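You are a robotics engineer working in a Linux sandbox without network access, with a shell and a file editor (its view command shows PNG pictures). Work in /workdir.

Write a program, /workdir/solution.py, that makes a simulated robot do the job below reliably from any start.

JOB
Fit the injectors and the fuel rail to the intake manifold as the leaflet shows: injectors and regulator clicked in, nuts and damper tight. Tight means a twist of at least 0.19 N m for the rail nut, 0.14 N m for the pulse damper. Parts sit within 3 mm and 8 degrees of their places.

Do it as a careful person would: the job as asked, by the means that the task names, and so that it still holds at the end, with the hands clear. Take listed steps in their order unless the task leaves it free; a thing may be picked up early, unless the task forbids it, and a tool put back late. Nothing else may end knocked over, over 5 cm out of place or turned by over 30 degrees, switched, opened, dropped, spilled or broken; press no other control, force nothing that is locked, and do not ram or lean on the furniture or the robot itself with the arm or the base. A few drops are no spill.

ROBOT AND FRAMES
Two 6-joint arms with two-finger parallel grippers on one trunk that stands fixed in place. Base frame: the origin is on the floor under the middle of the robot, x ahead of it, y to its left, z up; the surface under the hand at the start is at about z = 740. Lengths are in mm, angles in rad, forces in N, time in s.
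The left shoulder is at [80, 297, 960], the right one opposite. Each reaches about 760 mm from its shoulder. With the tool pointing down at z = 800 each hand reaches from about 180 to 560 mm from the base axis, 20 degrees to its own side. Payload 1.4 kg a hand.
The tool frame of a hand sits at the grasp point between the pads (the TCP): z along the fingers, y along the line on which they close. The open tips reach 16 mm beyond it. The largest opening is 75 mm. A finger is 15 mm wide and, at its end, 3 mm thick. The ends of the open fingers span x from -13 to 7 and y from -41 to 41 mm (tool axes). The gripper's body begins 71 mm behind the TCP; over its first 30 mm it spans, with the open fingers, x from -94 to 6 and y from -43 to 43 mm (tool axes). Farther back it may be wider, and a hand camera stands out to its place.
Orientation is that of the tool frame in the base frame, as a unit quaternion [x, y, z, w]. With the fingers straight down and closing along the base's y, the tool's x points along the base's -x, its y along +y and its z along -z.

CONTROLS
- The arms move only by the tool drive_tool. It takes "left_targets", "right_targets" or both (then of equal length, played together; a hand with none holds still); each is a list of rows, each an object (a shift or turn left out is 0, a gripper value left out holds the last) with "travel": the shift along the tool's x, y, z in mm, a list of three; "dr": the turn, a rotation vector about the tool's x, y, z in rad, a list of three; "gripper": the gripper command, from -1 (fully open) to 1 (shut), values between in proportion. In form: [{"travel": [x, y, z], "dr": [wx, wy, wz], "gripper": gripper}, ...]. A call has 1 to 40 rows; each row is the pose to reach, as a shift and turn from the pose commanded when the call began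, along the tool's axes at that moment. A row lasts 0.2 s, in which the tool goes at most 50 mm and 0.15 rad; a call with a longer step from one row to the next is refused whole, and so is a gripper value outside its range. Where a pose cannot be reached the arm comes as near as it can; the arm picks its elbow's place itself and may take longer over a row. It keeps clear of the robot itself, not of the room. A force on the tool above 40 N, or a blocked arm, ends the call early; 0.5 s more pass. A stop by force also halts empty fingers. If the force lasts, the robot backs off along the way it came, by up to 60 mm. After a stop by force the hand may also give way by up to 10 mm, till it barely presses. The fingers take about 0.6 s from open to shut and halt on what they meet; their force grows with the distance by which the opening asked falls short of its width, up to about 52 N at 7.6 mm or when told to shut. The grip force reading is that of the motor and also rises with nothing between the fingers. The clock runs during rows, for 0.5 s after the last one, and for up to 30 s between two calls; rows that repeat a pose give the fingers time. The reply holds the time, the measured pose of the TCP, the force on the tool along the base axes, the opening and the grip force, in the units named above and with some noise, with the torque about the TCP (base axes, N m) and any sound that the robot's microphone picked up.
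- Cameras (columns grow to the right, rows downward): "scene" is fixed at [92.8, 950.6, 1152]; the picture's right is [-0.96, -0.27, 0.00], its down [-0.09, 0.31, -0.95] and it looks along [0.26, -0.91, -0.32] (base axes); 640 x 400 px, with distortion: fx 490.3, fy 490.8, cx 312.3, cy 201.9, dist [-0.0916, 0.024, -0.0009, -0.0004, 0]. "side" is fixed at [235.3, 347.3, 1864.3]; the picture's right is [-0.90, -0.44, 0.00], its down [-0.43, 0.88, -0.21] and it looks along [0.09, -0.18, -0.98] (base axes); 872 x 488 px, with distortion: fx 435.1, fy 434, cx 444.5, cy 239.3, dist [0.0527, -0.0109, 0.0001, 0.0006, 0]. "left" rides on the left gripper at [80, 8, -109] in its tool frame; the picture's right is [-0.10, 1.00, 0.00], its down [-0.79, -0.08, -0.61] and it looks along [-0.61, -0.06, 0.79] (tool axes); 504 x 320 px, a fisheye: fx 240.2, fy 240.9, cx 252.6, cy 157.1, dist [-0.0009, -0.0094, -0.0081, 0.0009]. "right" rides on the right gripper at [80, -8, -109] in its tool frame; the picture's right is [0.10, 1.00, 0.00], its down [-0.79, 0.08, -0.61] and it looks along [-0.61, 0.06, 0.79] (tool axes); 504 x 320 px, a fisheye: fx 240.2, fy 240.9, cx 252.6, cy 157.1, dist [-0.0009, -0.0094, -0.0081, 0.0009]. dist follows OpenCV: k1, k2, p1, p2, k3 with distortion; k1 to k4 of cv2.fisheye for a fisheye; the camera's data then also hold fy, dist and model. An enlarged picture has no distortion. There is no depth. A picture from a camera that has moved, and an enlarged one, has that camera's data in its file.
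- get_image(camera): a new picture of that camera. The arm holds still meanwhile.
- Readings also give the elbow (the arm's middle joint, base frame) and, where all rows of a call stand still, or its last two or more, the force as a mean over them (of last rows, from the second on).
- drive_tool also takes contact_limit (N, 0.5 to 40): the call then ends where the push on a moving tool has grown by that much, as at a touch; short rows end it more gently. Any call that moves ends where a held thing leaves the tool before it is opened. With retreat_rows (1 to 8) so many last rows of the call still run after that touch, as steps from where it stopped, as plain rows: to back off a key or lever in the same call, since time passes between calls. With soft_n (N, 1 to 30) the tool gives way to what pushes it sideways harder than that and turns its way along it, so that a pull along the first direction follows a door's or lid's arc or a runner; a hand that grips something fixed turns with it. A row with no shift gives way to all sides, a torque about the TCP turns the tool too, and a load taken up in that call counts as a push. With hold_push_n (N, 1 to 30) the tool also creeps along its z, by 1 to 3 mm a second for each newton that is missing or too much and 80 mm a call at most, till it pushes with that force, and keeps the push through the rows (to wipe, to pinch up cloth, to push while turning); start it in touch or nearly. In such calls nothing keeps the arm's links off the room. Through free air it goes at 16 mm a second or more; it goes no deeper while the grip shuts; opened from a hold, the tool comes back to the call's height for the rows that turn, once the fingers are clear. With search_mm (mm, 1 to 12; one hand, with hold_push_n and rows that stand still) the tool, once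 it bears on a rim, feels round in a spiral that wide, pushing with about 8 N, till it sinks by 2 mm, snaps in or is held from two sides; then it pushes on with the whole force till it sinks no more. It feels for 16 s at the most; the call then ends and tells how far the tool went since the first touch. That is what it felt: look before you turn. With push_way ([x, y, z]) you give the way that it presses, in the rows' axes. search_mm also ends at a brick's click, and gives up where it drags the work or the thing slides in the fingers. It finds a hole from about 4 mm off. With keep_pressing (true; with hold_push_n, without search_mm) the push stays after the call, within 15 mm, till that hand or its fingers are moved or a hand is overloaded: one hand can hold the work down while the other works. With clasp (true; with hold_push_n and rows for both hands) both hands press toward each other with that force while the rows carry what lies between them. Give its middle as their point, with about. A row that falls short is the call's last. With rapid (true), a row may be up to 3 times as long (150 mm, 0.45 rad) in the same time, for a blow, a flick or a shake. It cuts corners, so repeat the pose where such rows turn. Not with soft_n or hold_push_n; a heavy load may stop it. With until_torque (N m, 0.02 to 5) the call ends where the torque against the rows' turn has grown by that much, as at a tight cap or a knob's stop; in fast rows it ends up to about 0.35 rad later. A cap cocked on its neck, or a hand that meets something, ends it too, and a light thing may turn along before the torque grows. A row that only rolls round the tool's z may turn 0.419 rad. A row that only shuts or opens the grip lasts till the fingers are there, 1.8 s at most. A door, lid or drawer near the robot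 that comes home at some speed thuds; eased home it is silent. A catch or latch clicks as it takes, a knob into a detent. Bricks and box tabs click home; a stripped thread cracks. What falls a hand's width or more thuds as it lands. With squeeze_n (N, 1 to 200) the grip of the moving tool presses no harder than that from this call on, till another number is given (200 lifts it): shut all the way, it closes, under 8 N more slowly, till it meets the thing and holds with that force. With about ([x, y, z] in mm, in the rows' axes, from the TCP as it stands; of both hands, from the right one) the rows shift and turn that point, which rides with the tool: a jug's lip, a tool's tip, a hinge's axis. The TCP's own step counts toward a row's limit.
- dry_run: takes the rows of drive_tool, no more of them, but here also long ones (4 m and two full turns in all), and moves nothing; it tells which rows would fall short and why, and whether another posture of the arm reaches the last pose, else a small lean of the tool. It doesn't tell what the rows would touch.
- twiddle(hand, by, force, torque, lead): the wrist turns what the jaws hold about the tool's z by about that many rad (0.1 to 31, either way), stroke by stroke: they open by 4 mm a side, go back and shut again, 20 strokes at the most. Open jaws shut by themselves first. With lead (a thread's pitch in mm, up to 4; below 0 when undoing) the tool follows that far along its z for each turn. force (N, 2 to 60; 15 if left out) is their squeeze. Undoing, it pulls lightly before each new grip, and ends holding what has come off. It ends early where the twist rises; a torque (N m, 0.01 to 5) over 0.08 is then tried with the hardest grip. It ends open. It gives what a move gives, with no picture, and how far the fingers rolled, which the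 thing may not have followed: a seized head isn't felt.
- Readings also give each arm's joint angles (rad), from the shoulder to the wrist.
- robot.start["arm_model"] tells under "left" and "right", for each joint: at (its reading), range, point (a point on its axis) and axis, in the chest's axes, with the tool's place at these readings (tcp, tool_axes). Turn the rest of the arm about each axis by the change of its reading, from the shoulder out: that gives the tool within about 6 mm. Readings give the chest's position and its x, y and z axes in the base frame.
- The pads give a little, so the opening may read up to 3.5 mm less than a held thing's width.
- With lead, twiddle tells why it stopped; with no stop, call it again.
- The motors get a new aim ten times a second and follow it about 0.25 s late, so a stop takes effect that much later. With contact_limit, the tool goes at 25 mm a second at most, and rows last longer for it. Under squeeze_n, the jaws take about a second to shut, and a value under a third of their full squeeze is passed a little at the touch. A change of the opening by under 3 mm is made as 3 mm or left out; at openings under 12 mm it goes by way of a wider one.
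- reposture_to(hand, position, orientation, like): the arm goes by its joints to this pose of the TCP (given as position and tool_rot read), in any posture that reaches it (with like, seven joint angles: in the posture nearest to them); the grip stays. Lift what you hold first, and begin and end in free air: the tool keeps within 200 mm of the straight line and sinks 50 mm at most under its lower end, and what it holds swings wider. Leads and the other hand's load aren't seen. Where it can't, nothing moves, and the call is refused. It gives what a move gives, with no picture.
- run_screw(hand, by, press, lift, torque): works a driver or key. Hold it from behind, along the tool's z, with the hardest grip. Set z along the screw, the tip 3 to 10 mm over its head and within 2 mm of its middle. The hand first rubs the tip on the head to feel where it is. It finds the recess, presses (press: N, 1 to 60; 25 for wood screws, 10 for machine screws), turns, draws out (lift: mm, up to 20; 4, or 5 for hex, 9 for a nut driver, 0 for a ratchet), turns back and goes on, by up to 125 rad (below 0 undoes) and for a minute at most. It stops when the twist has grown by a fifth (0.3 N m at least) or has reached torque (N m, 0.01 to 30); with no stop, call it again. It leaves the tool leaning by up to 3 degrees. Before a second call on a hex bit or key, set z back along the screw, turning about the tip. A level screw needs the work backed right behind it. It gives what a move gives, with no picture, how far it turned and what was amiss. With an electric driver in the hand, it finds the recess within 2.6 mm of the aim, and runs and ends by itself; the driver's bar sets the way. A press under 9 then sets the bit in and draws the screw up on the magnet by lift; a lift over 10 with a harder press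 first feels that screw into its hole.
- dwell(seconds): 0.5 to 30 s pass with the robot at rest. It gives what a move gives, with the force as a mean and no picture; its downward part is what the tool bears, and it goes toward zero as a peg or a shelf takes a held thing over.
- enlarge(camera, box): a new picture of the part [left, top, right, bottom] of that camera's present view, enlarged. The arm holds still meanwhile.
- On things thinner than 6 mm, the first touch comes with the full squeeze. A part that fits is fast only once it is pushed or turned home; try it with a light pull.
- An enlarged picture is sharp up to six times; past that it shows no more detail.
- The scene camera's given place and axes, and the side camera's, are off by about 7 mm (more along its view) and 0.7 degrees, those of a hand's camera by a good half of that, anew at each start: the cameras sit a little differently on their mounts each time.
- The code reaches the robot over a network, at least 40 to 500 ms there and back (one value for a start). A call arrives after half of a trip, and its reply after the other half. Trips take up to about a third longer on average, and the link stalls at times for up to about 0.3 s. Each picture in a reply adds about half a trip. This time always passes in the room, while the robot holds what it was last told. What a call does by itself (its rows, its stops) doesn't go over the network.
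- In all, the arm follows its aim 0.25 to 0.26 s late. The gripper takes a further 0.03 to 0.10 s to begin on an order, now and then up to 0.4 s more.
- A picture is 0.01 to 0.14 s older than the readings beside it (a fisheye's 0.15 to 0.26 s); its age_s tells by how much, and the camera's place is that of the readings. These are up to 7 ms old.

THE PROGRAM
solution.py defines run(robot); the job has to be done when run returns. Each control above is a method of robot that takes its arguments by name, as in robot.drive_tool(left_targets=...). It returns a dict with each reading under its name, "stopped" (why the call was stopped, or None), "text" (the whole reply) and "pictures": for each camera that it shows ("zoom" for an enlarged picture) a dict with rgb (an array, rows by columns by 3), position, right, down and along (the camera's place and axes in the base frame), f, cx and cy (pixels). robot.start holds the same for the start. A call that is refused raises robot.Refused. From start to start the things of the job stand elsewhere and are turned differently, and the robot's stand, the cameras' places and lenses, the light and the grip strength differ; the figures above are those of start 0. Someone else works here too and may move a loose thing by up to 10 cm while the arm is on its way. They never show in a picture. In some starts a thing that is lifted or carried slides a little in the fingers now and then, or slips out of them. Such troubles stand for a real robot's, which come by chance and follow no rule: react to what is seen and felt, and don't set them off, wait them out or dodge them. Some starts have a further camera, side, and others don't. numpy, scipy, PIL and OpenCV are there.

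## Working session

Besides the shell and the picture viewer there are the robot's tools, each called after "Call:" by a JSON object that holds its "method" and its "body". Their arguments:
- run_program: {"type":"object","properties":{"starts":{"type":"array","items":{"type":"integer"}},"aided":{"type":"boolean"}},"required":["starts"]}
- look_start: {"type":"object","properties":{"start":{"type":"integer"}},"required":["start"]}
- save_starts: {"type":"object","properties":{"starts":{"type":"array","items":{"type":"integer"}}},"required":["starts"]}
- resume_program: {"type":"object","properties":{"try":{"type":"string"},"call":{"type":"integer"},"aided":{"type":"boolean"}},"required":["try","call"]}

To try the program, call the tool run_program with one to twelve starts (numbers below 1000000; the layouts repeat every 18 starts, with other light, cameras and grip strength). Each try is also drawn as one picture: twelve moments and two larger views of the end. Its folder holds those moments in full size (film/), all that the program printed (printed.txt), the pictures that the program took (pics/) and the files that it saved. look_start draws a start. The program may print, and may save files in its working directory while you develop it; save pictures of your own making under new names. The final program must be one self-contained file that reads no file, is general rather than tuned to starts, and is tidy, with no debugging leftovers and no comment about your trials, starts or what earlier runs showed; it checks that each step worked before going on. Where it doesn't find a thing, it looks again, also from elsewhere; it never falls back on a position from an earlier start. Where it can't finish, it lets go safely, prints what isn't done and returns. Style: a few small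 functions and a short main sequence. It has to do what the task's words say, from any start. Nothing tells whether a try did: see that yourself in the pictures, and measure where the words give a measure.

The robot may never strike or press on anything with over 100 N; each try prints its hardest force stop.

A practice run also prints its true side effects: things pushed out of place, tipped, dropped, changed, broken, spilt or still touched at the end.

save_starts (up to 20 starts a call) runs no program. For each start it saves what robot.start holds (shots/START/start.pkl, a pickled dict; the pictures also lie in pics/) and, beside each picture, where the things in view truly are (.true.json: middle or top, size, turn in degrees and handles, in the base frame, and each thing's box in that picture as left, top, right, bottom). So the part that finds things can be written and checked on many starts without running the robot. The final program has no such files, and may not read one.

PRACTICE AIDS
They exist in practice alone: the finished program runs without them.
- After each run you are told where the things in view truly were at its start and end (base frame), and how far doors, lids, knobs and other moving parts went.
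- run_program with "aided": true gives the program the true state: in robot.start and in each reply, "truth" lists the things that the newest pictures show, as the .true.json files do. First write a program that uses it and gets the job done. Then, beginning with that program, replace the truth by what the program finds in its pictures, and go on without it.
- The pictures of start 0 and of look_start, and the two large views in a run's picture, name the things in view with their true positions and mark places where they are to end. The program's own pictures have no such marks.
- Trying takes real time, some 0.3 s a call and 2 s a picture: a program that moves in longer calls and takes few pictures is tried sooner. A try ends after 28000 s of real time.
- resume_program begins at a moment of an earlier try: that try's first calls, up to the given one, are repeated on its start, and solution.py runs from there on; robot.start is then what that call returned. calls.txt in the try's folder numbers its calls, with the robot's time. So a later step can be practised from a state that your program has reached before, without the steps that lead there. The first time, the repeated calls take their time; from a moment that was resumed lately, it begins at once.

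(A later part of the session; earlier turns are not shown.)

```bash
cd /workdir; cat src/a_geometry.py src/b_models.py src/c_view.py
```

```text
"""Fits seals, injectors, spacers, fuel rail, nuts, regulator and damper to the intake manifold.

Lengths are in mm, angles in rad, and poses are 4 x 4 matrices in the base frame.
"""
import contextlib
import functools
import itertools

import cv2
import numpy as np
from scipy import ndimage
from scipy.spatial import ConvexHull
from scipy.spatial.transform import Rotation

# ---------------------------------------------------------------- geometry

X, Y, Z = np.eye(3)
norm = np.linalg.norm


def unit(v):
    v = np.asarray(v, float)
    return v / np.maximum(norm(v, axis=-1, keepdims=True), 1e-9)


def turn(vector):
    return cv2.Rodrigues(np.asarray(vector, float))[0]


def turns(axis, angles):
    """Turns about one axis, by each of the angles."""
    cross, a = np.cross(np.eye(3), axis), np.asarray(angles)[..., None, None]
    return np.eye(3) + np.sin(a) * cross + (1 - np.cos(a)) * (cross @ cross)


def turn_vector(rot):
    return Rotation.from_matrix(rot[..., :3, :3]).as_rotvec()


def pose(place=(0, 0, 0), rot=np.eye(3)):
    out = np.zeros(np.broadcast_shapes(np.shape(place)[:-1], np.shape(rot)[:-2]) + (4, 4))
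    out[..., :3, :3], out[..., :3, 3], out[..., 3, 3] = rot, place, 1
    return out


def upright(place, yaw=0.0):
    return pose(place, turn(Z * yaw))


def inverse(t):
    return np.linalg.inv(t)


def apply(t, points):
    """The points, carried by a pose or by each of many."""
    shift = t[:3, 3] if t.ndim == 2 else t[..., None, :3, 3]
    return np.asarray(points, float) @ np.swapaxes(t[..., :3, :3], -1, -2) + shift


def shifted(t, shift):
    return pose(t[..., :3, 3] + shift, t[..., :3, :3])


def turned(t, vector, point):
    """The pose t, turned about a point of the frame that it is given in."""
    rot = turn(vector)
    return pose(point + rot @ (t[:3, 3] - point), rot @ t[:3, :3])


def nudged(t, step):
    """The pose t, shifted and turned along its own axes."""
    return t @ pose(step[:3], turn(step[3:]))


def difference(a, b):
    """The shift and turn along a's axes that lead to b."""
    d = inverse(a) @ b
    return np.concatenate([d[..., :3, 3], turn_vector(d)], -1)


def frame(place, z_axis, x_hint):
    z_axis = unit(z_axis)
    x_axis = unit(x_hint - z_axis * (z_axis @ x_hint))
    return pose(place, np.c_[x_axis, np.cross(z_axis, x_axis), z_axis])


def angle(a, b):
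    return float(np.arccos(np.clip(unit(a) @ unit(b), -1, 1)))


def wrap(a, period=2 * np.pi):
    return (a + period / 2) % period - period / 2


def yaw_of(t):
    return float(np.arctan2(t[1, 0], t[0, 0]))


def spaced(length, step):
    count = max(1, int(length / step))
    return (np.arange(count) + 0.5) / count


def grid(*axes):
    return np.stack(np.meshgrid(*axes, indexing="ij"), -1).reshape(-1, len(axes))


class Tube:
    """A cylinder or cone along the z of its own frame, with an optional bore."""

    def __init__(self, z0, z1, r0, r1=None, bore=0.0, at=np.eye(4), colour=None, edges="01s"):
        self.z0, self.z1, self.r0, self.r1 = z0, z1, r0, r0 if r1 is None else r1
        self.bore, self.at, self.back, self.colour, self.edges = bore, at, inverse(at), colour, edges
        r = max(self.r0, self.r1)
        self.corners = apply(at, grid([-r, r], [-r, r], [z0, z1]))
        self.middle, self.reach = self.corners.mean(0), np.hypot((z1 - z0) / 2, r)

    def distance(self, points):
        p = apply(self.back, points)
        r, z = np.hypot(p[..., 0], p[..., 1]), p[..., 2]
        side = r - self.r0 - (self.r1 - self.r0) * np.clip((z - self.z0) / (self.z1 - self.z0), 0, 1)
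        if self.bore:
            side = np.maximum(side, self.bore - r)
        end = np.maximum(self.z0 - z, z - self.z1)
        return np.minimum(np.maximum(side, end), 0) + np.hypot(np.maximum(side, 0), np.maximum(end, 0))

    def outline(self, eye, step):
        """Points and tangents of the rims (edges 0 and 1) and of the sides as the eye sees them (s)."""
        points, tangents = [np.zeros((0, 3))], [np.zeros((0, 3))]
        for key, z, outer in (("0", self.z0, self.r0), ("1", self.z1, self.r1)):
            for r in (outer, self.bore):
                if r and key in self.edges:
                    a = 2 * np.pi * spaced(max(2 * np.pi * round(r), 12 * step), step)
                    points.append(np.c_[r * np.cos(a), r * np.sin(a), np.full(len(a), z)])
                    tangents.append(np.c_[-np.sin(a), np.cos(a), 0 * a])
        e = apply(self.back, eye)
        level = self.r0 + (self.r1 - self.r0) * (e[2] - self.z0) / (self.z1 - self.z0)
        if "s" in self.edges and abs(level) < np.hypot(e[0], e[1]):
            for sign in (-1, 1):
                a = np.arctan2(e[1], e[0]) + sign * np.arccos(level / np.hypot(e[0], e[1]))
                out = np.array([np.cos(a), np.sin(a), 0])
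                p, q = out * self.r0 + Z * self.z0, out * self.r1 + Z * self.z1
                s = spaced(round(self.z1 - self.z0), step)[:, None]
                points.append(p + s * (q - p))
                tangents.append(unit(q - p) + 0 * s)
        return apply(self.at, np.vstack(points)), np.vstack(tangents) @ self.at[:3, :3].T


class Box:
    """A box between two corners in its own frame."""

    def __init__(self, low, high, at=np.eye(4), colour=None, edges="xyz"):
        self.half = (np.array(high, float) - low) / 2
        self.at = at @ pose(low + self.half)
        self.back, self.colour, self.edges = inverse(self.at), colour, edges
        self.corners = apply(self.at, grid(*np.c_[-self.half, self.half]))
        self.middle, self.reach = self.at[:3, 3], norm(self.half)

    def distance(self, points):
        d = np.abs(apply(self.back, points)) - self.half
        return np.minimum(d.max(-1), 0) + norm(np.maximum(d, 0), axis=-1)

    def outline(self, eye, step):
        """Points and tangents of the edges along the named axes."""
        points, tangents = [np.zeros((0, 3))], [np.zeros((0, 3))]
        for k in ["xyz".index(key) for key in self.edges]:
            s = 2 * spaced(round(2 * self.half[k]), step) - 1
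            for a, b in itertools.product((-1, 1), repeat=2):
                points.append(np.roll(np.c_[s, a + 0 * s, b + 0 * s], k, axis=1) * self.half)
                tangents.append(np.tile(np.eye(3)[k], (len(s), 1)))
        return apply(self.at, np.vstack(points)), np.vstack(tangents) @ self.at[:3, :3].T


class Hull:
    """The convex solid round some corners; its edges are the given pairs of them."""

    def __init__(self, corners, edges=(), colour=None):
        self.corners, self.edges, self.colour = np.array(corners, float), list(edges), colour
        self.planes = np.unique(ConvexHull(self.corners).equations.round(6), axis=0)
        self.middle = (self.corners.min(0) + self.corners.max(0)) / 2
        self.reach = norm(self.corners - self.middle, axis=1).max()

    def distance(self, points):
        return (points @ self.planes[:, :3].T + self.planes[:, 3]).max(-1)

    def outline(self, eye, step):
        points, tangents = [np.zeros((0, 3))], [np.zeros((0, 3))]
        for p, q in (self.corners[list(pair)] for pair in self.edges):
            s = spaced(round(norm(q - p)), step)[:, None]
            points.append(p + s * (q - p))
            tangents.append(unit(q - p) + 0 * s)
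        return np.vstack(points), np.vstack(tangents)


def hexagon(z0, z1, flats, colour=None):
    """A hexagonal prism with two of its corners on the x axis."""
    corners = [turn(Z * k * np.pi / 3) @ [flats / 3 ** 0.5, 0, z] for z in (z0, z1) for k in range(6)]
    return Hull(corners, [e for k in range(6) for e in ((k, k + 6), (k + 6, (k + 1) % 6 + 6))], colour)


class Shape(list):
    """The solids that a thing is made of."""

    def __init__(self, *solids):
        super().__init__(solids)
        self.boxes = np.array([[solid.corners.min(0), solid.corners.max(0)] for solid in solids])
        self.low, self.high = self.boxes[:, 0].min(0), self.boxes[:, 1].max(0)
        self.middle, self.reach = (self.low + self.high) / 2, norm(self.high - self.low) / 2

    def distance(self, points, limit=1e3):
        """How far the points lie outside, up to a limit."""
        out = np.full(len(points), float(limit))
        for solid, (low, high) in zip(self, self.boxes):
            near = np.flatnonzero(((points > low - limit) & (points < high + limit)).all(1))
            if len(near):
                out[near] = np.minimum(out[near], solid.distance(points[near]))
        return out

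    def skin(self, step):
        """Points on the surface, about a step apart."""
        points = grid(*[np.linspace(a - 1, b + 1, int((b - a) / step) + 2) for a, b in zip(self.low, self.high)])
        points = points[np.abs(self.distance(points)) < 0.6 * step]
        for _ in range(4):
            away = np.transpose([self.distance(points + e) - self.distance(points - e) for e in np.eye(3) * 0.05])
            points = points - unit(away) * self.distance(points)[:, None]
        return points

    def hides(self, points, eye):
        """Which of the points the shape hides from the eye; both are given in its frame."""
        out = np.zeros(len(points), bool)
        rays, length = unit(eye - points), norm(eye - points, axis=1)
        for solid in [self] + self:
            along = ((solid.middle - points) * rays).sum(1)
            miss = norm(points + along[:, None] * rays - solid.middle, axis=1)
            live = np.flatnonzero(~out & (miss < solid.reach) & (along > -solid.reach) & (along < length + solid.reach))
            if solid is self:
                if not len(live):
                    break
                continue
            gone = np.maximum(along[live] - solid.reach, 0.8)
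            while len(live):
                d = solid.distance(points[live] + gone[:, None] * rays[live])
                out[live[d < -0.15]] = True
                gone = gone + np.maximum(d, 0.7 + 0.03 * np.minimum(gone, 50))
                keep = (d >= -0.15) & (gone < np.minimum(along[live] + solid.reach, length[live]))
                live, gone = live[keep], gone[keep]
        return out


# ---------------------------------------------------------------- the things, as solids

TABLE = 740.0
TO_X, TO_Y, DOWN = pose(rot=turn(Y * np.pi / 2)), pose(rot=turn(-X * np.pi / 2)), turn(Y * np.pi)
PORTS = np.array([[0, y, 0] for y in (132.0, 44.0, -44.0, -132.0)])
STUDS = np.array([[26, y, 0] for y in (88.0, -88.0)])
SOCKET, NIPPLE = np.array([0, -161.0, 0]), np.array([0, 161.0, 0])
PORT_FLOOR, PORT_TOP, BOSS_TOP, STUD_TOP, BOARD_TOP = 42.5, 47.0, 97.0, 148.0, 26.0
PINCH = np.array([1.0, 0, 10.0])


@functools.lru_cache(maxsize=None)
def fingers(gap):
    tip = [[7, 0, 15.5], [7, 2.75, 15.5], [9.6, 6.7, -16], [7, 0, -16], [-5, 0, 15.5], [-5, 2.75, 15.5],
           [-23.4, 0.2, -8], [-15, 5.7, -16]]
    blade = [[7, 0, -16], [9.6, 6.7, -16], [12.6, 19.7, -52], [7, 2.2, -52], [-23.4, 0.2, -8], [-41.6, 1.6, -28],
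             [-50, 8, -52], [-50, 12, -52]]
    root = [[-41, 2, -29], [-41, 7, -30], [-93, 3, -51], [-93, 16, -52], [-93, 3, -63], [-93, 22, -63], [7, 3, -63],
            [10, 23, -63], [7, 3, -52], [10, 20, -52]]
    pieces = (tip, [(0, 1), (1, 2), (0, 4), (4, 6)]), (blade, [(1, 2), (4, 5)]), (root, [])
    return Shape(*[Hull((corners + Y * (gap / 2 + 0.2)) * [1, side, 1], edges)
                   for corners, edges in pieces for side in (1, -1)], Box([-95, -44, -88], [12, 44, -63], edges=""))


HAND_BODY = Shape(Tube(-195, -88, 29, at=pose([-43, 0, 0])), Box([-126, -29, -205], [-70, 29, -150]),
                  Box([-20, -9, -124], [80, 9, -116]), Box([75, -19, -133], [101, 19, -107]))
STAND = Shape(Box([-70, -432, 700], [170, 432, 865]), Tube(865, 1900, 45, at=pose([0, 0, 0])))


class Kind:
    """What is known of a kind of thing.

    It is gripped across its spine's z at one of the stations (height, width), from one of so many sides.
    Twins are the turns that leave it as it is; rests are the poses in which it lies on a level.
    """

    def __init__(self, name, *solids, stations=(), sides=1, spine=np.eye(4), twins=(np.eye(4),), rests=(np.eye(4),),
                 squeeze=200):
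        self.name, self.shape, self.squeeze = name, Shape(*solids), squeeze
        self.stations, self.sides, self.spine = stations, sides, spine
        self.twins, self.rests = np.array(twins), rests
        self.colour = next((solid.colour for solid in solids if solid.colour), None)

    def paint(self):
        """Some points within the parts that have the kind's colour."""
        painted = Shape(*[solid for solid in self.shape if solid.colour])
        points = np.random.default_rng(0).uniform(painted.low, painted.high, (4000, 3))
        return points[painted.distance(points) < 0][:50]

    def skin(self):
        return self.shape.skin(np.clip(self.shape.reach / 7, 4, 12))


def spun(count):
    return pose(rot=turns(Z, np.arange(count) * 2 * np.pi / count))


def either_way_up(height):
    return np.concatenate([spun(24), spun(24) @ pose(Z * height, DOWN)])


def lying(height, slope=0.0, roll=0.0):
    """The pose of a thing whose z points along x and rises by the slope."""
    return pose(Z * height, turn(Y * (np.pi / 2 - slope)) @ turn(Z * roll))


MANIFOLD = Kind(
    "manifold",
    Box([-40, -196, 0], [148, 196, 5], edges="xy"), Box([-39.5, -60.4, 5], [-23.7, 60.4, 5.3], edges="xy"),
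    Box([-21, -169, 5], [21, 169, 37], edges=""), Tube(-182, 150, 30, at=pose([112, 0, 37.6]) @ TO_Y, edges=""),
    *[Tube(37, PORT_TOP, 16.5, bore=11.5, at=pose(p), edges="1") for p in PORTS],
    *[Tube(0, 95, 15, at=frame(p + Z * 21, [100, -0.12 * p[1], 15], Z), edges="") for p in PORTS],
    *[Tube(45, BOSS_TOP, 12.5, 10.5, at=pose(p), edges="1s") for p in STUDS],
    *[Tube(BOSS_TOP, STUD_TOP - 1, 3.9, at=pose(p), edges="s") for p in STUDS],
    *[Tube(STUD_TOP - 1, STUD_TOP, 3.9, 2.9, at=pose(p), edges="1") for p in STUDS],
    *[Tube(5, 9.5, 5.5, at=pose([x, y, 0]), edges="1") for x in (-29, 137) for y in (-185, 185)])
SEAL_BOARD = Kind(
    "seal board", Box([-105, -65, 0], [105, 65, BOARD_TOP], colour="wood"),
    *[Tube(20, BOARD_TOP, 5.5, at=pose([x, y, 0]), edges="1") for x in (-10, 62) for y in (-32, 32)])
FITTINGS_BOARD = Kind(
    "fittings board", Box([-105, -75, 0], [105, 75, BOARD_TOP], colour="wood"),
    Tube(20, BOARD_TOP, 5.5, at=pose([70, 43, 0]), edges="1"))
RAIL_REST = Kind("rail rest", Box([-24, -110, 0], [24, 110, 8], colour="wood"),
                 *[Box([-20, y - 18, 8], [20, y + 18, 28], colour="wood") for y in (-88, 88)], twins=spun(2))
LEAFLET = Kind("leaflet", Box([0, -215, 0], [2, 215, 305], at=pose(rot=turn(Y * 0.45)), colour="white", edges="yz"))
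DRIVER = Kind("nut driver", Tube(0, 30, 8, edges=""), Tube(30, 106, 14, colour="yellow", edges="1s"), twins=spun(24))
SEAL = Kind(
    "seal", Tube(0.8, 12.2, 11, bore=5.1, colour="orange"), Tube(0, 13, 10.2, bore=5.9, edges=""),
    stations=[(13, 22), (10, 22)], twins=either_way_up(13), rests=[np.eye(4), lying(11)], squeeze=6)
SPACER = Kind(
    "spacer", Tube(0, 34, 9.3, bore=5.1, colour="black"),
    stations=[(27, 18.6), (19, 18.6)], twins=either_way_up(34), rests=[np.eye(4), lying(9.3)])
NUT = Kind(
    "nut", Tube(0, 1.2, 8.5, colour="gold", edges="1"), hexagon(1.2, 10, 13, "gold"), Tube(9, 10, 4.15, edges="1"),
    stations=[(10.5, 13)], twins=spun(6), rests=[np.eye(4), pose(Z * 10, DOWN), lying(8.3, -0.22, np.pi / 6)])
DAMPER = Kind(
    "damper", hexagon(0, 10, 19), Tube(10, 25, 15.6), Tube(25, 26.4, 15.6, 14.2, bore=8, colour="silver", edges=""),
    Tube(26, 30, 7.9, edges="1s"),
    stations=[(21, 31.2)], twins=spun(24), rests=[np.eye(4), pose(Z * 30, DOWN), lying(15.6)])
INJECTOR = Kind(
    "injector", Tube(0, 1.2, 3.3, 4.4, edges="0"), Tube(1.2, 19.7, 4.4, edges="s"), Tube(19.7, 34.2, 8.1, edges="0s"),
    Tube(34.2, 62.8, 10, colour="green"), Tube(62.8, 72.3, 5.2, edges="s"), Tube(72.3, 75.8, 5.5),
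    Tube(75.8, 80, 5.2, 3.5, edges="1s"),
    Box([-5.6, -7.6, 0], [5.6, 7.6, 26.5], at=pose(Z * 43.3, turn(-Y * 1.14)), colour="green"),
    stations=[(27, 16.2), (40, 20), (56, 20), (72, 11)], sides=16,
    rests=[lying(10, 0, side * 1.47) for side in (1, -1)])
REGULATOR = Kind(
    "regulator", Tube(0, 1, 3.9, 4.9, edges="0"), Tube(1, 10.2, 4.9, colour="gold", edges="s"),
    Tube(10.2, 12.75, 12.8, 15.2, edges="01s"), Tube(12.75, 21.1, 15.2, colour="gold", edges="s"),
    Tube(21.1, 25, 17.5, colour="gold"), Tube(25, 40.5, 14.2, colour="gold", edges="1s"),
    Tube(40.5, 43, 14.2, 11.4, edges="1s"), Tube(10, 32.5, 2.4, at=pose(Z * 36.4) @ TO_X, colour="gold", edges="1s"),
    stations=[(23, 35), (35, 28.4)], sides=16,
    rests=[lying(23, -0.23, roll) for roll in np.linspace(1.2, 2 * np.pi - 1.2, 9)] + [pose(Z * 43, DOWN)])
RAIL = Kind(
    "rail", Box([-10, -180, 14], [10, 180, 33], colour="red"),
    *[Box(p + [-16, -13, 28], p + [13, 13, 33], colour="red") for p in STUDS],
    *[Tube(28, 33, 4.7, at=pose(p), edges="1") for p in STUDS],
    *[Tube(0, 14, 9.5, at=pose(p), colour="red", edges="0s") for p in PORTS],
    Tube(33, 45, 9.8, bore=5.5, at=pose(SOCKET), edges="1s"),
    Tube(33, 37.5, 9, at=pose(NIPPLE), edges="1s"), Tube(37.5, 47, 4.7, at=pose(NIPPLE), edges=""),
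    stations=[(y, 20) for y in (0, -18, 18)], sides=4, spine=pose(Z * 23.5) @ TO_Y,
    rests=[pose(Z * 14), np.eye(4), pose(Z * 10, turn(-Y * np.pi / 2))])


class Thing:
    """A thing in the room. While an arm holds it, hold is its pose in that tool's frame."""

    def __init__(self, kind, at):
        self.kind, self.shape, self.rest = kind, kind.shape, at
        self.arm, self.hold, self.fitted = None, None, False

    @property
    def at(self):
        return self.arm.at @ self.hold if self.arm else self.rest

    @property
    def middle(self):
        return apply(self.at, self.shape.middle)

    def put(self, at):
        """Takes note that the thing is seen at a pose."""
        if self.arm:
            self.arm.at = at @ inverse(self.hold)
        else:
            self.rest = at


# ---------------------------------------------------------------- pictures

class View:
    """A picture with its lens and the camera's pose (x right, y down, z along the view)."""

    def __init__(self, picture):
        self.rgb = np.ascontiguousarray(picture["rgb"])
        self.model = picture.get("model", "pinhole")
        self.dist = np.asarray(picture.get("dist", np.zeros(5)), float)
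        self.focal = np.array([picture["f"], picture.get("fy", picture["f"])], float)
        self.centre = np.array([picture["cx"], picture["cy"]], float)
        self.size = np.array(self.rgb.shape[1::-1])
        self.given = frame(picture["position"], picture["along"], np.asarray(picture["right"], float))
        self.at = self.given
        self.smooth = cv2.GaussianBlur(np.log(self.rgb.astype(np.float32) + 12), (0, 0), 0.8)

    def pixels(self, local):
        """Where points given in the camera's frame show."""
        k, flat, z = self.dist, local[..., :2], local[..., 2:]
        r = np.maximum(norm(flat, axis=-1, keepdims=True), 1e-9)
        if self.model == "fisheye":
            a = np.minimum(np.arctan2(r, z), 1.45)
            return flat / r * a * np.polyval([k[3], k[2], k[1], k[0], 1], a * a) * self.focal + self.centre
        flat = flat / np.maximum(z, 0.2 * r)
        r2 = np.minimum((flat ** 2).sum(-1, keepdims=True), 2.0)
        skew = 2 * flat * (flat @ k[[3, 2]])[..., None] + r2 * k[[3, 2]]
        return (flat * (1 + k[0] * r2 + k[1] * r2 ** 2) + skew) * self.focal + self.centre

    def project(self, points):
        return self.pixels(apply(inverse(self.at), points))

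    def rays(self, pixels):
        flat = (np.asarray(pixels, float).reshape(-1, 1, 2) - self.centre) / self.focal
        if self.model == "fisheye":
            flat = cv2.fisheye.undistortPoints(flat, np.eye(3), self.dist)
        else:
            flat = cv2.undistortPoints(flat, np.eye(3), self.dist)
        return unit(np.c_[flat[:, 0], np.ones(len(flat))]) @ self.at[:3, :3].T

    def on_level(self, pixels, z):
        rays = self.rays(pixels)
        return self.at[:3, 3] + rays * ((z - self.at[2, 3]) / np.minimum(rays[:, 2:], -1e-3))

    def inside(self, pixels, margin=0):
        ok = ((pixels >= margin) & (pixels <= self.size - 1 - margin)).all(-1)
        if self.model == "fisheye":
            ok &= norm(pixels - self.centre, axis=-1) < 0.485 * self.size[0] - margin
        return ok


def sample(image, pixels):
    p = pixels.astype(np.float32)
    return cv2.remap(image, p[..., 0], p[..., 1], cv2.INTER_LINEAR, borderMode=cv2.BORDER_REPLICATE)


class Outline:
    """The edges of a shape that a view shows, as points. The shape's pose is given in the camera's frame."""

    def __init__(self, view, shape, local, screens=(), step=None):
        self.view, self.shape, self.eye = view, shape, inverse(local)[:3, 3]
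        parts = [solid.outline(self.eye, step or np.clip(shape.reach / 40, 0.7, 2.5)) for solid in shape]
        points, tangents = (np.vstack([part[i] for part in parts]) for i in (0, 1))
        index = np.flatnonzero(view.inside(view.pixels(apply(local, points)), 3))
        for screen, at in [(shape, local), *screens]:
            if len(index):
                back = inverse(at)
                index = index[~screen.hides(apply(back @ local, points[index]), back[:3, 3])]
        self.points, self.tangents = points[index], tangents[index]
        self.scale = view.focal[0] / norm(self.points - self.eye, axis=1)
        self.place(local)

    def holds_for(self, local):
        return angle(inverse(local)[:3, 3] - self.shape.middle, self.eye - self.shape.middle) < 0.03

    def place(self, local):
        self.origin = self.view.pixels(apply(local, self.points))
        self.along = unit(self.view.pixels(apply(local, self.points + 0.1 * self.tangents)) - self.origin)
        self.normal = self.along[:, ::-1] * [1, -1]

    def moved(self, local):
        return ((self.view.pixels(apply(local, self.points)) - self.origin) * self.normal).sum(-1)

    def search(self, span):
        """For each point, the picture's edges within a span: their offsets and strengths, and how sharply to aim."""
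        if not len(self.points):
            return np.zeros((0, 4)), np.zeros((0, 4)), np.zeros(0)
        span = np.clip(span * np.median(self.scale), 3, 60)
        steps = np.arange(-int(span) - 2, int(span) + 3)
        line = self.origin[:, None] + steps[None, :, None] * self.normal[:, None]
        profile = sum(sample(self.view.smooth, line + k * self.along[:, None]) for k in (-1.5, 0, 1.5)) / 3
        slope = norm(profile[:, 2:] - profile[:, :-2], axis=-1) * self.view.inside(line[:, 1:-1], 1)
        before, here, after = slope[:, :-2], slope[:, 1:-1], slope[:, 2:]
        peaks = np.where((here > before) & (here >= after), here, 0)
        exact = steps[2:-2] + 0.5 * (before - after) / np.minimum(before - 2 * here + after, -1e-6)
        best = np.argsort(-peaks, axis=1)[:, :4]
        peaks = np.take_along_axis(peaks, best, 1)
        strength = peaks ** 2 / (peaks ** 2 + 0.15 ** 2) * np.sqrt(peaks / (peaks[:, :1] + 1e-6))
        return np.take_along_axis(exact, best, 1) * (peaks > 0), strength, np.full(len(peaks), max(span / 5.5, 0.75))


def fit(place, spread, spans, start=None):
    """Adjusts numbers, which are zero give or take their spread, till shapes lie on the pictures' edges.

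    place(numbers) lists (view, shape, its pose in the camera's frame, what may hide it). Edges are sought
    within each of the spans in turn. Returns the numbers, their covariance and the outlines, each with
    the sureness of its points.
    """
    spread, eye = np.asarray(spread, float), np.eye(len(spread))
    x, outlines = np.zeros(len(spread)) if start is None else start / spread, itertools.repeat(None)
    for span in spans:
        items = place(x * spread)
        outlines = [old if old and old.holds_for(item[2]) else Outline(*item) for old, item in zip(outlines, items)]
        for outline, item in zip(outlines, items):
            outline.place(item[2])
        offset, strength, sharp = (np.concatenate(column) for column in zip(*[o.search(span) for o in outlines]))
        varied = np.array([[item[2] for item in place((x + e) * spread)] for e in eye * 1e-3])
        slope = np.hstack([outline.moved(varied[:, i]) for i, outline in enumerate(outlines)]).T * 1e3
        play, move = 0.2 * np.concatenate([outline.scale for outline in outlines]), np.zeros(len(x))
        for width in np.geomspace(2.6, 1, 10)[:, None] * sharp:
            gap = offset - (slope @ move)[:, None]
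            share = strength * np.exp(-0.5 * (gap / width[:, None]) ** 2)
            sure = share.sum(1) / (share.sum(1) + 0.15)
            weight = 0.5 * sure / (width ** 2 + play ** 2)
            stiffness = slope.T @ (slope * weight[:, None]) + eye
            move += np.linalg.solve(stiffness, slope.T @ (weight * (share * gap).sum(1) / (share.sum(1) + 1e-9)) - x - move)
        x = x + move
    for outline, part in zip(outlines, np.split(sure, np.cumsum([len(outline.points) for outline in outlines]))):
        outline.sure = part
    return x * spread, np.linalg.inv(stiffness) * np.outer(spread, spread), outlines
```

```bash
cd /workdir; cat src/d_arm.py src/e_routes.py src/f_sight.py
```

```text
# ---------------------------------------------------------------- arms

LINKS, BEND, TCP = np.array([264.0, 252.2, 73.7]), 0.2404, np.array([43.0, 0, 167.0])
LOW = np.array([-2.5, -1.536, 0.035, -1.536, -1.536, -2.059])
HIGH = np.array([2.5, 2.059, 3.054, 1.536, 1.536, 2.059])
# An arm's lasting errors (its shoulder's pose, its joints' zeros, its hand's pose), and those that change as it moves.
ERRORS = np.r_[[12] * 3, [0.02] * 3, [0.015] * 3, [0.06] * 3, [1.5] * 3, [0.007] * 3]
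WANDER = np.r_[[1.3] * 3, [0.005] * 3]


class Trouble(Exception):
    """A step has not worked out."""


class Lost(Trouble):
    """A thing is not where it should be."""

    def __init__(self, thing):
        super().__init__(f"the {thing.kind.name} is not where it was")
        self.thing = thing


def chain(q):
    """The joints' places and the tool's pose, from the shoulder's axis, at the joint angles q."""
    yaw, slopes = turns(Z, q[..., 0]), np.cumsum(q[..., 1:4], -1) - [0, BEND, 0]
    steps = np.stack([np.sin(slopes), 0 * slopes, np.cos(slopes)], -1) * LINKS[:, None]
    points = (np.cumsum(steps, -2) + 20 * X) @ np.swapaxes(yaw, -1, -2)
    rot = yaw @ turns(Y, slopes[..., 2]) @ turns(X, q[..., 4]) @ turns(Z, q[..., 5])
    return points, pose(points[..., 2, :] + rot @ TCP, rot)


def joint_angles(tool):
    """The angles that bring the tool there; the arm is straight where that is too far."""
    wrist = tool[..., :3, 3] - tool[..., :3, :3] @ TCP
    yaw = np.arctan2(wrist[..., 1], wrist[..., 0])
    rot = turns(Z, -yaw) @ tool[..., :3, :3]
    slope = wrap(np.arctan2(rot[..., 0, 2], rot[..., 2, 2]) - 2.3) + 2.3
    out = np.hypot(wrist[..., 0], wrist[..., 1]) - 20 - LINKS[2] * np.sin(slope)
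    up = wrist[..., 2] - LINKS[2] * np.cos(slope)
    elbow = np.arccos(np.clip((out ** 2 + up ** 2 - LINKS[0] ** 2 - LINKS[1] ** 2) / (2 * LINKS[0] * LINKS[1]), -1, 1))
    shoulder = np.arctan2(out, up) - np.arctan2(LINKS[1] * np.sin(elbow), LINKS[0] + LINKS[1] * np.cos(elbow))
    return np.stack([yaw, shoulder, elbow + BEND, slope - shoulder - elbow - BEND,
                     np.arcsin(np.clip(-rot[..., 1, 2], -1, 1)), np.arctan2(rot[..., 1, 0], rot[..., 1, 1])], -1)


def leeway(q):
    """How far the joints are from their stops, and the arm from being straight."""
    straight = (q[..., 2] - BEND - 0.15) / 2
    return np.minimum(np.minimum(np.minimum(q - LOW, HIGH - q).min(-1), straight), 1.3 - np.abs(q[..., 4]))


class Arm:
    """An arm with its camera. It learns how its true pose differs from the readings."""

    def __init__(self, robot, side, things):
        self.robot, self.side, self.things, self.sign = robot, side, things, 1 if side == "left" else -1
        self.shoulder = pose([60, 300 * self.sign, 960])
        self.error, self.doubt, self.wander = np.zeros(len(ERRORS)), np.diag(ERRORS ** 2), np.zeros(6)
        self.other, self.load = None, None
        self.note(robot.start)
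        self.whole = View(robot.start["pictures"][side])
        self.mount = self.given_mount = inverse(self.read) @ self.whole.given

    def note(self, reply):
        self.reply, self.gap = reply, reply[self.side + "_finger_gap"]
        self.force, self.moment = (np.array(reply[self.side + key]) for key in ("_force", "_moment"))
        self.set_read(pose(reply[self.side + "_position"], Rotation.from_quat(reply[self.side + "_tool_rot"]).as_matrix()))
        return reply

    def set_read(self, read):
        self.read, self.q = read, joint_angles(inverse(self.shoulder) @ read)
        self.at = self.tool(self.q)

    def base(self):
        return nudged(self.shoulder, self.error[:6])

    def tool(self, q, error=None):
        """The tool's true pose where the joints read q."""
        e = self.error if error is None else error
        return nudged(nudged(self.shoulder, e[:6]) @ chain(q + e[6:12])[1], e[12:] + self.wander)

    def angles(self, tools):
        """What the joints read where the tool truly has these poses."""
        hand = nudged(np.eye(4), self.error[12:] + self.wander)
        return joint_angles(inverse(self.base()) @ tools @ inverse(hand)) - self.error[6:12]

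    def slope(self):
        """How the camera's pose changes with each error."""
        here = self.at @ self.mount
        return np.array([difference(here, self.tool(self.q, self.error + e) @ self.mount) / e.sum()
                         for e in np.diag(ERRORS * 1e-3)]).T

    def root(self):
        """The camera's pose is off by this matrix times standard numbers."""
        slope = self.slope()
        return 1.5 * np.linalg.cholesky(slope @ self.doubt @ slope.T + np.diag(WANDER ** 2))

    def learn(self, camera, doubt):
        """Takes in a measured pose of the camera. What the lasting errors leave open holds only nearby."""
        before, noise, self.wander = self.error, doubt + np.diag(WANDER ** 2), np.zeros(6)
        for _ in range(3):
            self.at = self.tool(self.q)
            slope = self.slope()
            gain = self.doubt @ slope.T @ np.linalg.inv(slope @ self.doubt @ slope.T + noise)
            self.error = before + gain @ (difference(self.at @ self.mount, camera) + slope @ (self.error - before))
        self.doubt = self.doubt - gain @ slope @ self.doubt + np.diag((0.005 * ERRORS) ** 2)
        for _ in range(2):
            self.wander = self.wander + difference(self.tool(self.q), camera @ inverse(self.mount))
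        self.at = self.tool(self.q)

    def forget(self, q):
        """Lets the error that holds only nearby fade for a move to the angles q."""
        self.wander = self.wander * np.exp(-(norm(q - self.q) / 0.7) ** 2)
        self.at = self.tool(self.q)

    def drive(self, path, **options):
        """Plays the joint angles of a path as rows; tells whether the call was stopped."""
        steps = difference(self.read, self.shoulder @ chain(np.asarray(path))[1])
        rows = [dict(travel=step[:3].tolist(), dr=step[3:].tolist()) for step in steps]
        return self.note(self.robot.drive_tool(**{self.side + "_targets": rows}, **options))["stopped"]

    def follow(self, path, pace=1.0):
        """Goes through a dense path of joint angles in free air."""
        reads = self.shoulder @ chain(path)[1]
        steps = difference(reads[:-1], reads[1:])
        rows = np.r_[0, np.cumsum(np.maximum(norm(steps[:, :3], axis=1) / 38, norm(steps[:, 3:], axis=1) / 0.115))] / pace
        marks = np.linspace(0, max(rows[-1] - 0.2, 0), int(rows[-1]) + 2)[1:]
        marks = np.r_[marks, rows[-1]] if rows[-1] > 0.4 else rows[-1:]
        path = np.transpose([np.interp(marks, rows, column) for column in path.T])
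        for chunk in np.array_split(path, len(path) // 20 + 1):
            if self.drive(chunk):
                raise Trouble(f"the {self.side} arm was stopped on its way")

    def line(self, target):
        step = difference(self.at, target)
        return self.angles(np.array([nudged(self.at, step * s) for s in np.linspace(0, 1, 12)]))

    def slide(self, target, pace=1.0, within=None):
        """Goes straight to a pose, then corrects till it is within so many mm."""
        self.follow(self.line(target), pace)
        if within:
            self.settle(target, within)

    def settle(self, target, within):
        for _ in range(4):
            miss = difference(self.at, target)
            if norm(miss[:3]) < within and norm(miss[3:]) < within / 60:
                return
            self.follow(self.line(target))

    def push(self, force, seconds=1.0, **options):
        """Creeps straight down, by about a mm a second for each newton that is missing. Tells whether it snapped."""
        rows = {self.side + "_targets": [{}] * int(np.clip(seconds * 5, 2, 40))}
        reply = self.robot.drive_tool(**rows, hold_push_n=force, push_way=(-self.at[2, :3]).tolist(), **options)
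        return "heard: snap" in self.note(reply)["text"]

    def jaws(self, gap, squeeze=200):
        rows = [dict(gripper=float(np.clip(1 - gap / 37.5, -1, 1)))]
        self.note(self.robot.drive_tool(**{self.side + "_targets": rows}, squeeze_n=squeeze))

    def rest(self, seconds=0.5):
        self.note(self.robot.dwell(seconds=seconds))

    def picture(self, point=None, size=None):
        """The camera's whole picture, or the enlarged part that is size mm wide at a point."""
        if point is None:
            view = self.whole = View(self.robot.get_image(camera=self.side)["pictures"][self.side])
        else:
            local = apply(inverse(self.at @ self.mount), point)
            half = np.clip(self.whole.focal[0] * size / 2 / norm(local), 42, 150)
            middle = np.clip(self.whole.pixels(local), half, self.whole.size - half)
            box = np.r_[middle - half, middle + half].round().astype(int).tolist()
            view = View(self.robot.enlarge(camera=self.side, box=box)["pictures"]["zoom"])
        self.set_read(view.given @ inverse(self.given_mount))
        view.at, view.arm = self.at @ self.mount, self
        view.hand = [(fingers(round(self.gap)), inverse(self.mount))]
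        return view


# ---------------------------------------------------------------- keeping clear of things

@functools.lru_cache(maxsize=None)
def hand_skin():
    """Points on the shut hand, the room that each needs, and how each moves with the gap."""
    jaws = np.vstack([Shape(*fingers(0)[:2]).skin(6), Shape(*fingers(0)[2:6]).skin(15)])
    points = np.vstack([jaws, Shape(fingers(0)[6], *HAND_BODY).skin(22)])
    travel = np.sign(points) * Y / 2 * (np.arange(len(points)) < len(jaws))[:, None]
    return points, np.clip(0.06 * norm(points - PINCH, axis=1) - 1, 0, 9), travel


def hand_points(gap):
    points, needs, travel = hand_skin()
    return points + travel * gap, needs


def arm_solids(arm, q, gap):
    """The arm as a list of shapes with their poses."""
    joints = np.vstack([[0, 0, -90], chain(q + arm.error[6:12])[0]])
    links = Shape(*[Tube(-25, norm(b - a) + 25, 40, at=frame(a, b - a, Y + 0.1)) for a, b in zip(joints, joints[1:])])
    return [(links, arm.base()), (HAND_BODY, arm.tool(q)), (fingers(round(gap)), arm.tool(q))]


def obstacles(arm, but=None, other=True):
    """What the arm must keep clear of, as shapes with their poses."""
    out = [(thing.shape, thing.at) for thing in arm.things if thing is not but and thing.arm is not arm]
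    out.append((STAND, arm.base() @ inverse(arm.shoulder)))
    return out + (arm_solids(arm.other, arm.other.q, arm.other.gap) if other else [])


def clearance(points, needs, solids, limit=25.0, floor=TABLE):
    """For each set of points, the least room to spare; up to a limit."""
    room = np.minimum((points[..., 2] - floor - needs).min(-1), limit)
    needs = np.broadcast_to(needs, points.shape[1])
    middle = points.mean(1)
    reach = (norm(points - middle[:, None], axis=-1) + needs).max(1)
    for shape, at in solids:
        back = inverse(at)
        outside = norm(np.maximum(np.abs(apply(back, middle) - shape.middle) - shape.high + shape.middle, 0), axis=1)
        near = np.flatnonzero((outside < reach + limit) & (room > -3))
        if len(near):
            local = apply(back, points[near].reshape(-1, 3))
            spare = np.maximum(shape.low - local, local - shape.high).max(1) - np.tile(needs, len(near))
            close = spare < np.repeat(room[near], len(needs))
            spare[close] = shape.distance(local[close], limit + needs.max()) - np.tile(needs, len(near))[close]
            room[near] = np.minimum(room[near], spare.reshape(len(near), -1).min(1))
    return room


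def room_for(arm, q, gap, solids, load=None):
    """The clearance of the arm, and of what it holds, at each of many joint angles."""
    joints, tools = chain(q + arm.error[6:12])
    hand, needs = hand_points(gap)
    if load:
        hand, needs = np.vstack([hand, apply(load.hold, load.kind.skin)]), np.r_[needs, np.zeros(len(load.kind.skin))]
    hand = apply(arm.base() @ tools @ nudged(np.eye(4), arm.error[12:] + arm.wander), hand)
    links = np.concatenate([joints[:, :1] + np.linspace(0, 1, 7)[:, None] * (joints[:, 1:2] - joints[:, :1]),
                            joints[:, 2:]], 1)
    return np.minimum(clearance(hand, needs, solids), clearance(apply(arm.base(), links), 42.0, solids))


def reachable(q):
    return np.clip(q, LOW + 0.04 + np.eye(6)[2] * 0.4, HIGH - 0.04)


def home(arm):
    return pose([270, 390 * arm.sign, 1010], turn(Z * 0.4 * arm.sign) @ DOWN)


def detours(arm, target):
    """Lists of joint angles to pass on the way to a pose, the shortest first."""
    def raised(tool, lift):
        return reachable(arm.angles(shifted(tool, Z * lift)))

    yield []
    for lift in (25, 60, 110, 180):
        level = max(arm.at[2, 3], target[2, 3]) + lift
        ends = [raised(tool, level - tool[2, 3]) for tool in (arm.at, target)]
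        yield from (ends[:1], ends[1:], ends, [raised(arm.at, lift), raised(target, lift)])
    yield [raised(arm.at, 60), arm.angles(home(arm)), raised(target, 60)]
    chance = np.random.default_rng(0)
    for _ in range(60):
        backs = [raised(tool @ pose(-Z * chance.uniform(0, 60)), chance.uniform(0, 120)) for tool in (arm.at, target)]
        yield [backs[0], reachable((backs[0] + backs[1]) / 2 + chance.normal(0, 0.35, 6)), backs[1]]


def route(arm, target):
    """A dense path of joint angles to a pose that keeps clear of everything, if there is one."""
    solids, best = obstacles(arm), (-8, None)
    for stops in detours(arm, target):
        stops = [arm.q, *stops, arm.angles(target)]
        path = np.vstack([arm.q] + [np.linspace(a, b, int(norm(b - a) / 0.04) + 3)[1:] for a, b in zip(stops, stops[1:])])
        room = room_for(arm, path, arm.gap, solids, arm.load)
        gone = np.r_[0, np.cumsum(norm(np.diff(chain(path)[1][:, :3, 3], axis=0), axis=1))]
        wanted = np.minimum(np.minimum(room[0] + 0.15 * gone, room[-1] + 0.15 * (gone[-1] - gone)) - 2, 18)
        best = max(best, ((room - wanted).min(), path), key=lambda pair: pair[0])
        if best[0] >= 0:
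            break
    return best[1]


def move(arm, target):
    arm.forget(arm.angles(target))
    path = route(arm, target)
    if path is None:
        raise Trouble(f"the {arm.side} arm finds no free way")
    arm.follow(path)


def park(arm):
    if norm(arm.at[:3, 3] - home(arm)[:3, 3]) > 30:
        move(arm, home(arm))


def unseen(arm, points, eye, but=None):
    """Which of the points are hidden from the eye."""
    return np.any([shape.hides(apply(inverse(at), points), apply(inverse(at), eye))
                   for shape, at in obstacles(arm, but)], axis=0)


def vantages(arm, point, distance, slope, tried, but):
    """Poses from which the arm's camera sees the point well, and from another side than those tried."""
    yaw, fall, away = grid(np.arange(-2.2, 2.3, 0.2), np.arange(0.35, 1.6, 0.12), distance * np.array([1, 1.3, 1.7, 2.2])).T
    rays = np.c_[np.cos(fall) * np.cos(yaw), np.cos(fall) * np.sin(yaw), -np.sin(fall)]
    rots = turns(Z, yaw) @ DOWN @ turns(Y, fall - 1.26)
    eyes = point - rays * away[:, None]
    tools = pose(eyes - rots @ arm.mount[:3, 3], rots)
    q = arm.angles(tools)
    cost = np.abs(fall - slope) + 2 * np.log(away / distance) + 0.2 * np.abs(q[:, 4:]).sum(1) + 0.1 * norm(q - arm.q, axis=1)
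    for eye in tried:
        cost += 2 * (rays @ unit(point - eye)) ** 4
    order = np.array([i for i in np.argsort(cost) if leeway(q[i]) > 0.08][:300], int)
    if len(order):
        order = order[room_for(arm, q[order], arm.gap, obstacles(arm), arm.load) > 20][:60]
    hidden = [unseen(arm, point + grid([-8, 0, 8], [-8, 0, 8], [-4, 6]), eyes[i], but).mean() for i in order]
    return tools[order[np.argsort(cost[order] + 5 * np.array(hidden))]]


def go_and_see(arm, point, distance, slope, tried=(), but=None):
    """Takes the arm's camera to where it sees the point; tells whether it could."""
    for target in vantages(arm, point, distance, slope, tried, but)[:15:3]:
        if route(arm, target) is not None:
            move(arm, target)
            return True
    return False


# ---------------------------------------------------------------- finding things

@functools.lru_cache(maxsize=8)
def edge_maps(view, blur):
    """For each of eight directions, how much more of an edge across it each pixel is than its surroundings."""
    dx, dy = (cv2.Sobel(view.smooth, cv2.CV_32F, *order) / 4 for order in ((1, 0), (0, 1)))
    xx, xy, yy = ((a * b).sum(-1) for a, b in ((dx, dx), (dx, dy), (dy, dy)))
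    maps = []
    for a in np.arange(8) * np.pi / 8:
        share = (xx * np.cos(a) ** 2 + xy * np.sin(2 * a) + yy * np.sin(a) ** 2) / (xx + yy + 1e-9)
        edge = (share ** 3 * (xx + yy) / (xx + yy + 0.04)).astype(np.float32)
        maps.append(cv2.GaussianBlur(edge, (0, 0), blur) - cv2.blur(edge, (41, 41)))
    return np.array(maps)


def screens_for(view, but):
    """What may hide a thing in a view, with poses in the camera's frame."""
    back = inverse(view.at)
    others = [(thing.shape, back @ thing.at) for thing in view.arm.things if thing is not but]
    other_hand = view.arm.other
    return view.hand + others + [(shape, back @ other_hand.at) for shape in (fingers(round(other_hand.gap)), HAND_BODY)]


def edge_scores(view, maps, outline, pixels):
    """How well an outline lies on edges, for many places in the picture of its points."""
    bins = np.round(np.arctan2(outline.normal[:, 1], outline.normal[:, 0]) * 8 / np.pi).astype(int) % 8
    whole = np.clip(pixels.round().astype(int), 0, view.size - 1)
    return (maps[bins, whole[..., 1], whole[..., 0]] * view.inside(pixels)).sum(-1) / (len(bins) + 5)


def sureness(outlines):
    sure = np.concatenate([outline.sure for outline in outlines])
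    return sure.sum() / (len(sure) + 8)


def first_sight(view, manifold, reach):
    """The sureness, pose and doubt of a camera, when both it and the manifold's place are hardly known."""
    maps, guesses, fits = edge_maps(view, 2.2), [], []
    shifts = grid(np.arange(-reach, reach, 4.5), np.arange(-1.4 * reach, 1.4 * reach, 4.5), [0])
    for yaw in np.arange(-0.24, 0.25, 0.04):
        at = manifold.at @ upright([0, 0, 0], yaw)
        outline = Outline(view, manifold.shape, inverse(view.at) @ at, step=14)
        scores = edge_scores(view, maps, outline, view.project(apply(at, outline.points) + shifts[:, None]))
        guesses += [(scores[i], shifted(at, shifts[i])) for i in np.argsort(-scores)[:60]]
    for _, at in apart(guesses, 25)[:8]:
        camera = manifold.at @ inverse(at) @ view.at
        swings = [difference(camera, turned(camera, axis * 1e-3, manifold.middle)) * 70 for axis in np.eye(3)]
        root = np.transpose([*np.eye(6)[:3] * 12, *swings])
        numbers, doubt, outlines = fit(
            lambda x: [(view, manifold.shape, inverse(nudged(camera, root @ x)) @ manifold.at, view.hand)],
            np.ones(6), [22, 16, 10, 5])
        fits.append((sureness(outlines), nudged(camera, root @ numbers), root @ doubt @ root.T))
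    return max(fits, key=lambda found: found[0])


def apart(guesses, gap):
    """The best guesses (score, pose), without those that lie near a better one."""
    kept = []
    for score, at in sorted(guesses, key=lambda guess: -guess[0]):
        if all(norm(at[:3, 3] - other[:3, 3]) + 40 * norm(at[:3, :3] - other[:3, :3]) > gap for _, other in kept):
            kept.append((score, at))
    return kept


def play_of(thing, spread=None):
    """The axes, in a thing's frame, along and about which its pose is in doubt, and by how much."""
    if not thing.arm:
        return pose(thing.shape.middle), spread or [0.6, 0.6, 0.5, 0.004, 0.01, 0.003]
    tool, spine = inverse(thing.hold), thing.kind.spine[:3, 2]
    axes = frame(apply(tool, PINCH), spine, np.cross(tool[:3, 1], spine))
    return axes, [3, 1, 5, 0.01, 0.05, 0.03] if thing.kind is RAIL else [2, 1, 2, 0.02, 0.06, 0.08]


def measure(views, thing=None, spread=None):
    """Fits the cameras, and a thing, to the manifold and to what is fitted to it, all at once. Tells how well."""
    arms, things = list(dict.fromkeys(view.arm for view in views)), views[0].arm.things
    free = [other for other in things if other is thing or other.fitted and other.kind is RAIL]
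    shown = [things[0], *free] + [other for other in things if other.fitted and other.kind is INJECTOR and other not in free]
    roots, plays = [arm.root() for arm in arms], [play_of(other, spread if other is thing else None) for other in free]
    screens = {(view, other): screens_for(view, other) for view in views for other in shown}

    def poses(x):
        steps = iter(x.reshape(-1, 6))
        at = {arm: nudged(arm.at @ arm.mount, root @ next(steps)) for arm, root in zip(arms, roots)}
        for other, (axes, _) in zip(free, plays):
            base = at[other.arm] @ inverse(other.arm.mount) @ other.hold if other.arm else other.rest
            at[other] = base @ nudged(axes, next(steps)) @ inverse(axes)
        return at

    def placed(x):
        at = poses(x)
        backs = {arm: inverse(at[arm]) for arm in arms}
        return [(view, other.shape, backs[view.arm] @ at.get(other, other.rest), screens[view, other])
                for view in views for other in shown]

    spread, best = np.concatenate([np.ones(6 * len(arms))] + [play for _, play in plays]), (0,)
    for start in np.r_[0, np.ones(5)][:, None] * np.random.default_rng(0).normal(0, spread, (6, len(spread))):
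        numbers, doubt, outlines = fit(placed, spread, [9, 5, 2.5, 1.2], start)
        groups = [[o for o in outlines if o.view.arm is arm and o.shape is not (thing and thing.shape)] for arm in arms]
        groups += [outlines[shown.index(thing)::len(shown)]] if thing else []
        best = max(best, (min(sureness(group) for group in groups), numbers, doubt), key=lambda found: found[0])
        if best[0] > 0.5:
            break
    if best[0] > 0.38:
        at = poses(best[1])
        for i, (arm, root) in enumerate(zip(arms, roots)):
            arm.learn(at[arm], root @ best[2][6 * i:6 * i + 6, 6 * i:6 * i + 6] @ root.T)
        for other in free:
            other.rest, other.hold = at[other], inverse(other.arm.at) @ at[other] if other.arm else None
        for view in views:
            view.at = at[view.arm]
    return best[0]


def pictures(arm, points, size):
    """A whole picture, and enlarged ones of those points that the camera can see."""
    arm.rest()
    whole = arm.picture()
    return [whole] + [arm.picture(point, size) for point in np.array(points)[in_sight(whole, points)]]


def fit_mount(arm):
    """Learns from the fingers' outlines how the camera sits on the hand."""
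    views = []
    for gap in (22, 75):
        arm.jaws(gap)
        arm.rest()
        views.append((arm.picture(apply(arm.at, [-8, 0, 0]), 125), fingers(round(arm.gap, 1))))
    mount = arm.mount
    numbers, _, outlines = fit(lambda x: [(view, shape, inverse(nudged(mount, x)), [], 1.0) for view, shape in views],
                               [3] * 3 + [0.005] * 3, [8, 4, 1.8, 1])
    if sureness(outlines) > 0.4:
        arm.mount = nudged(mount, numbers)
    return sureness(outlines), numbers
```

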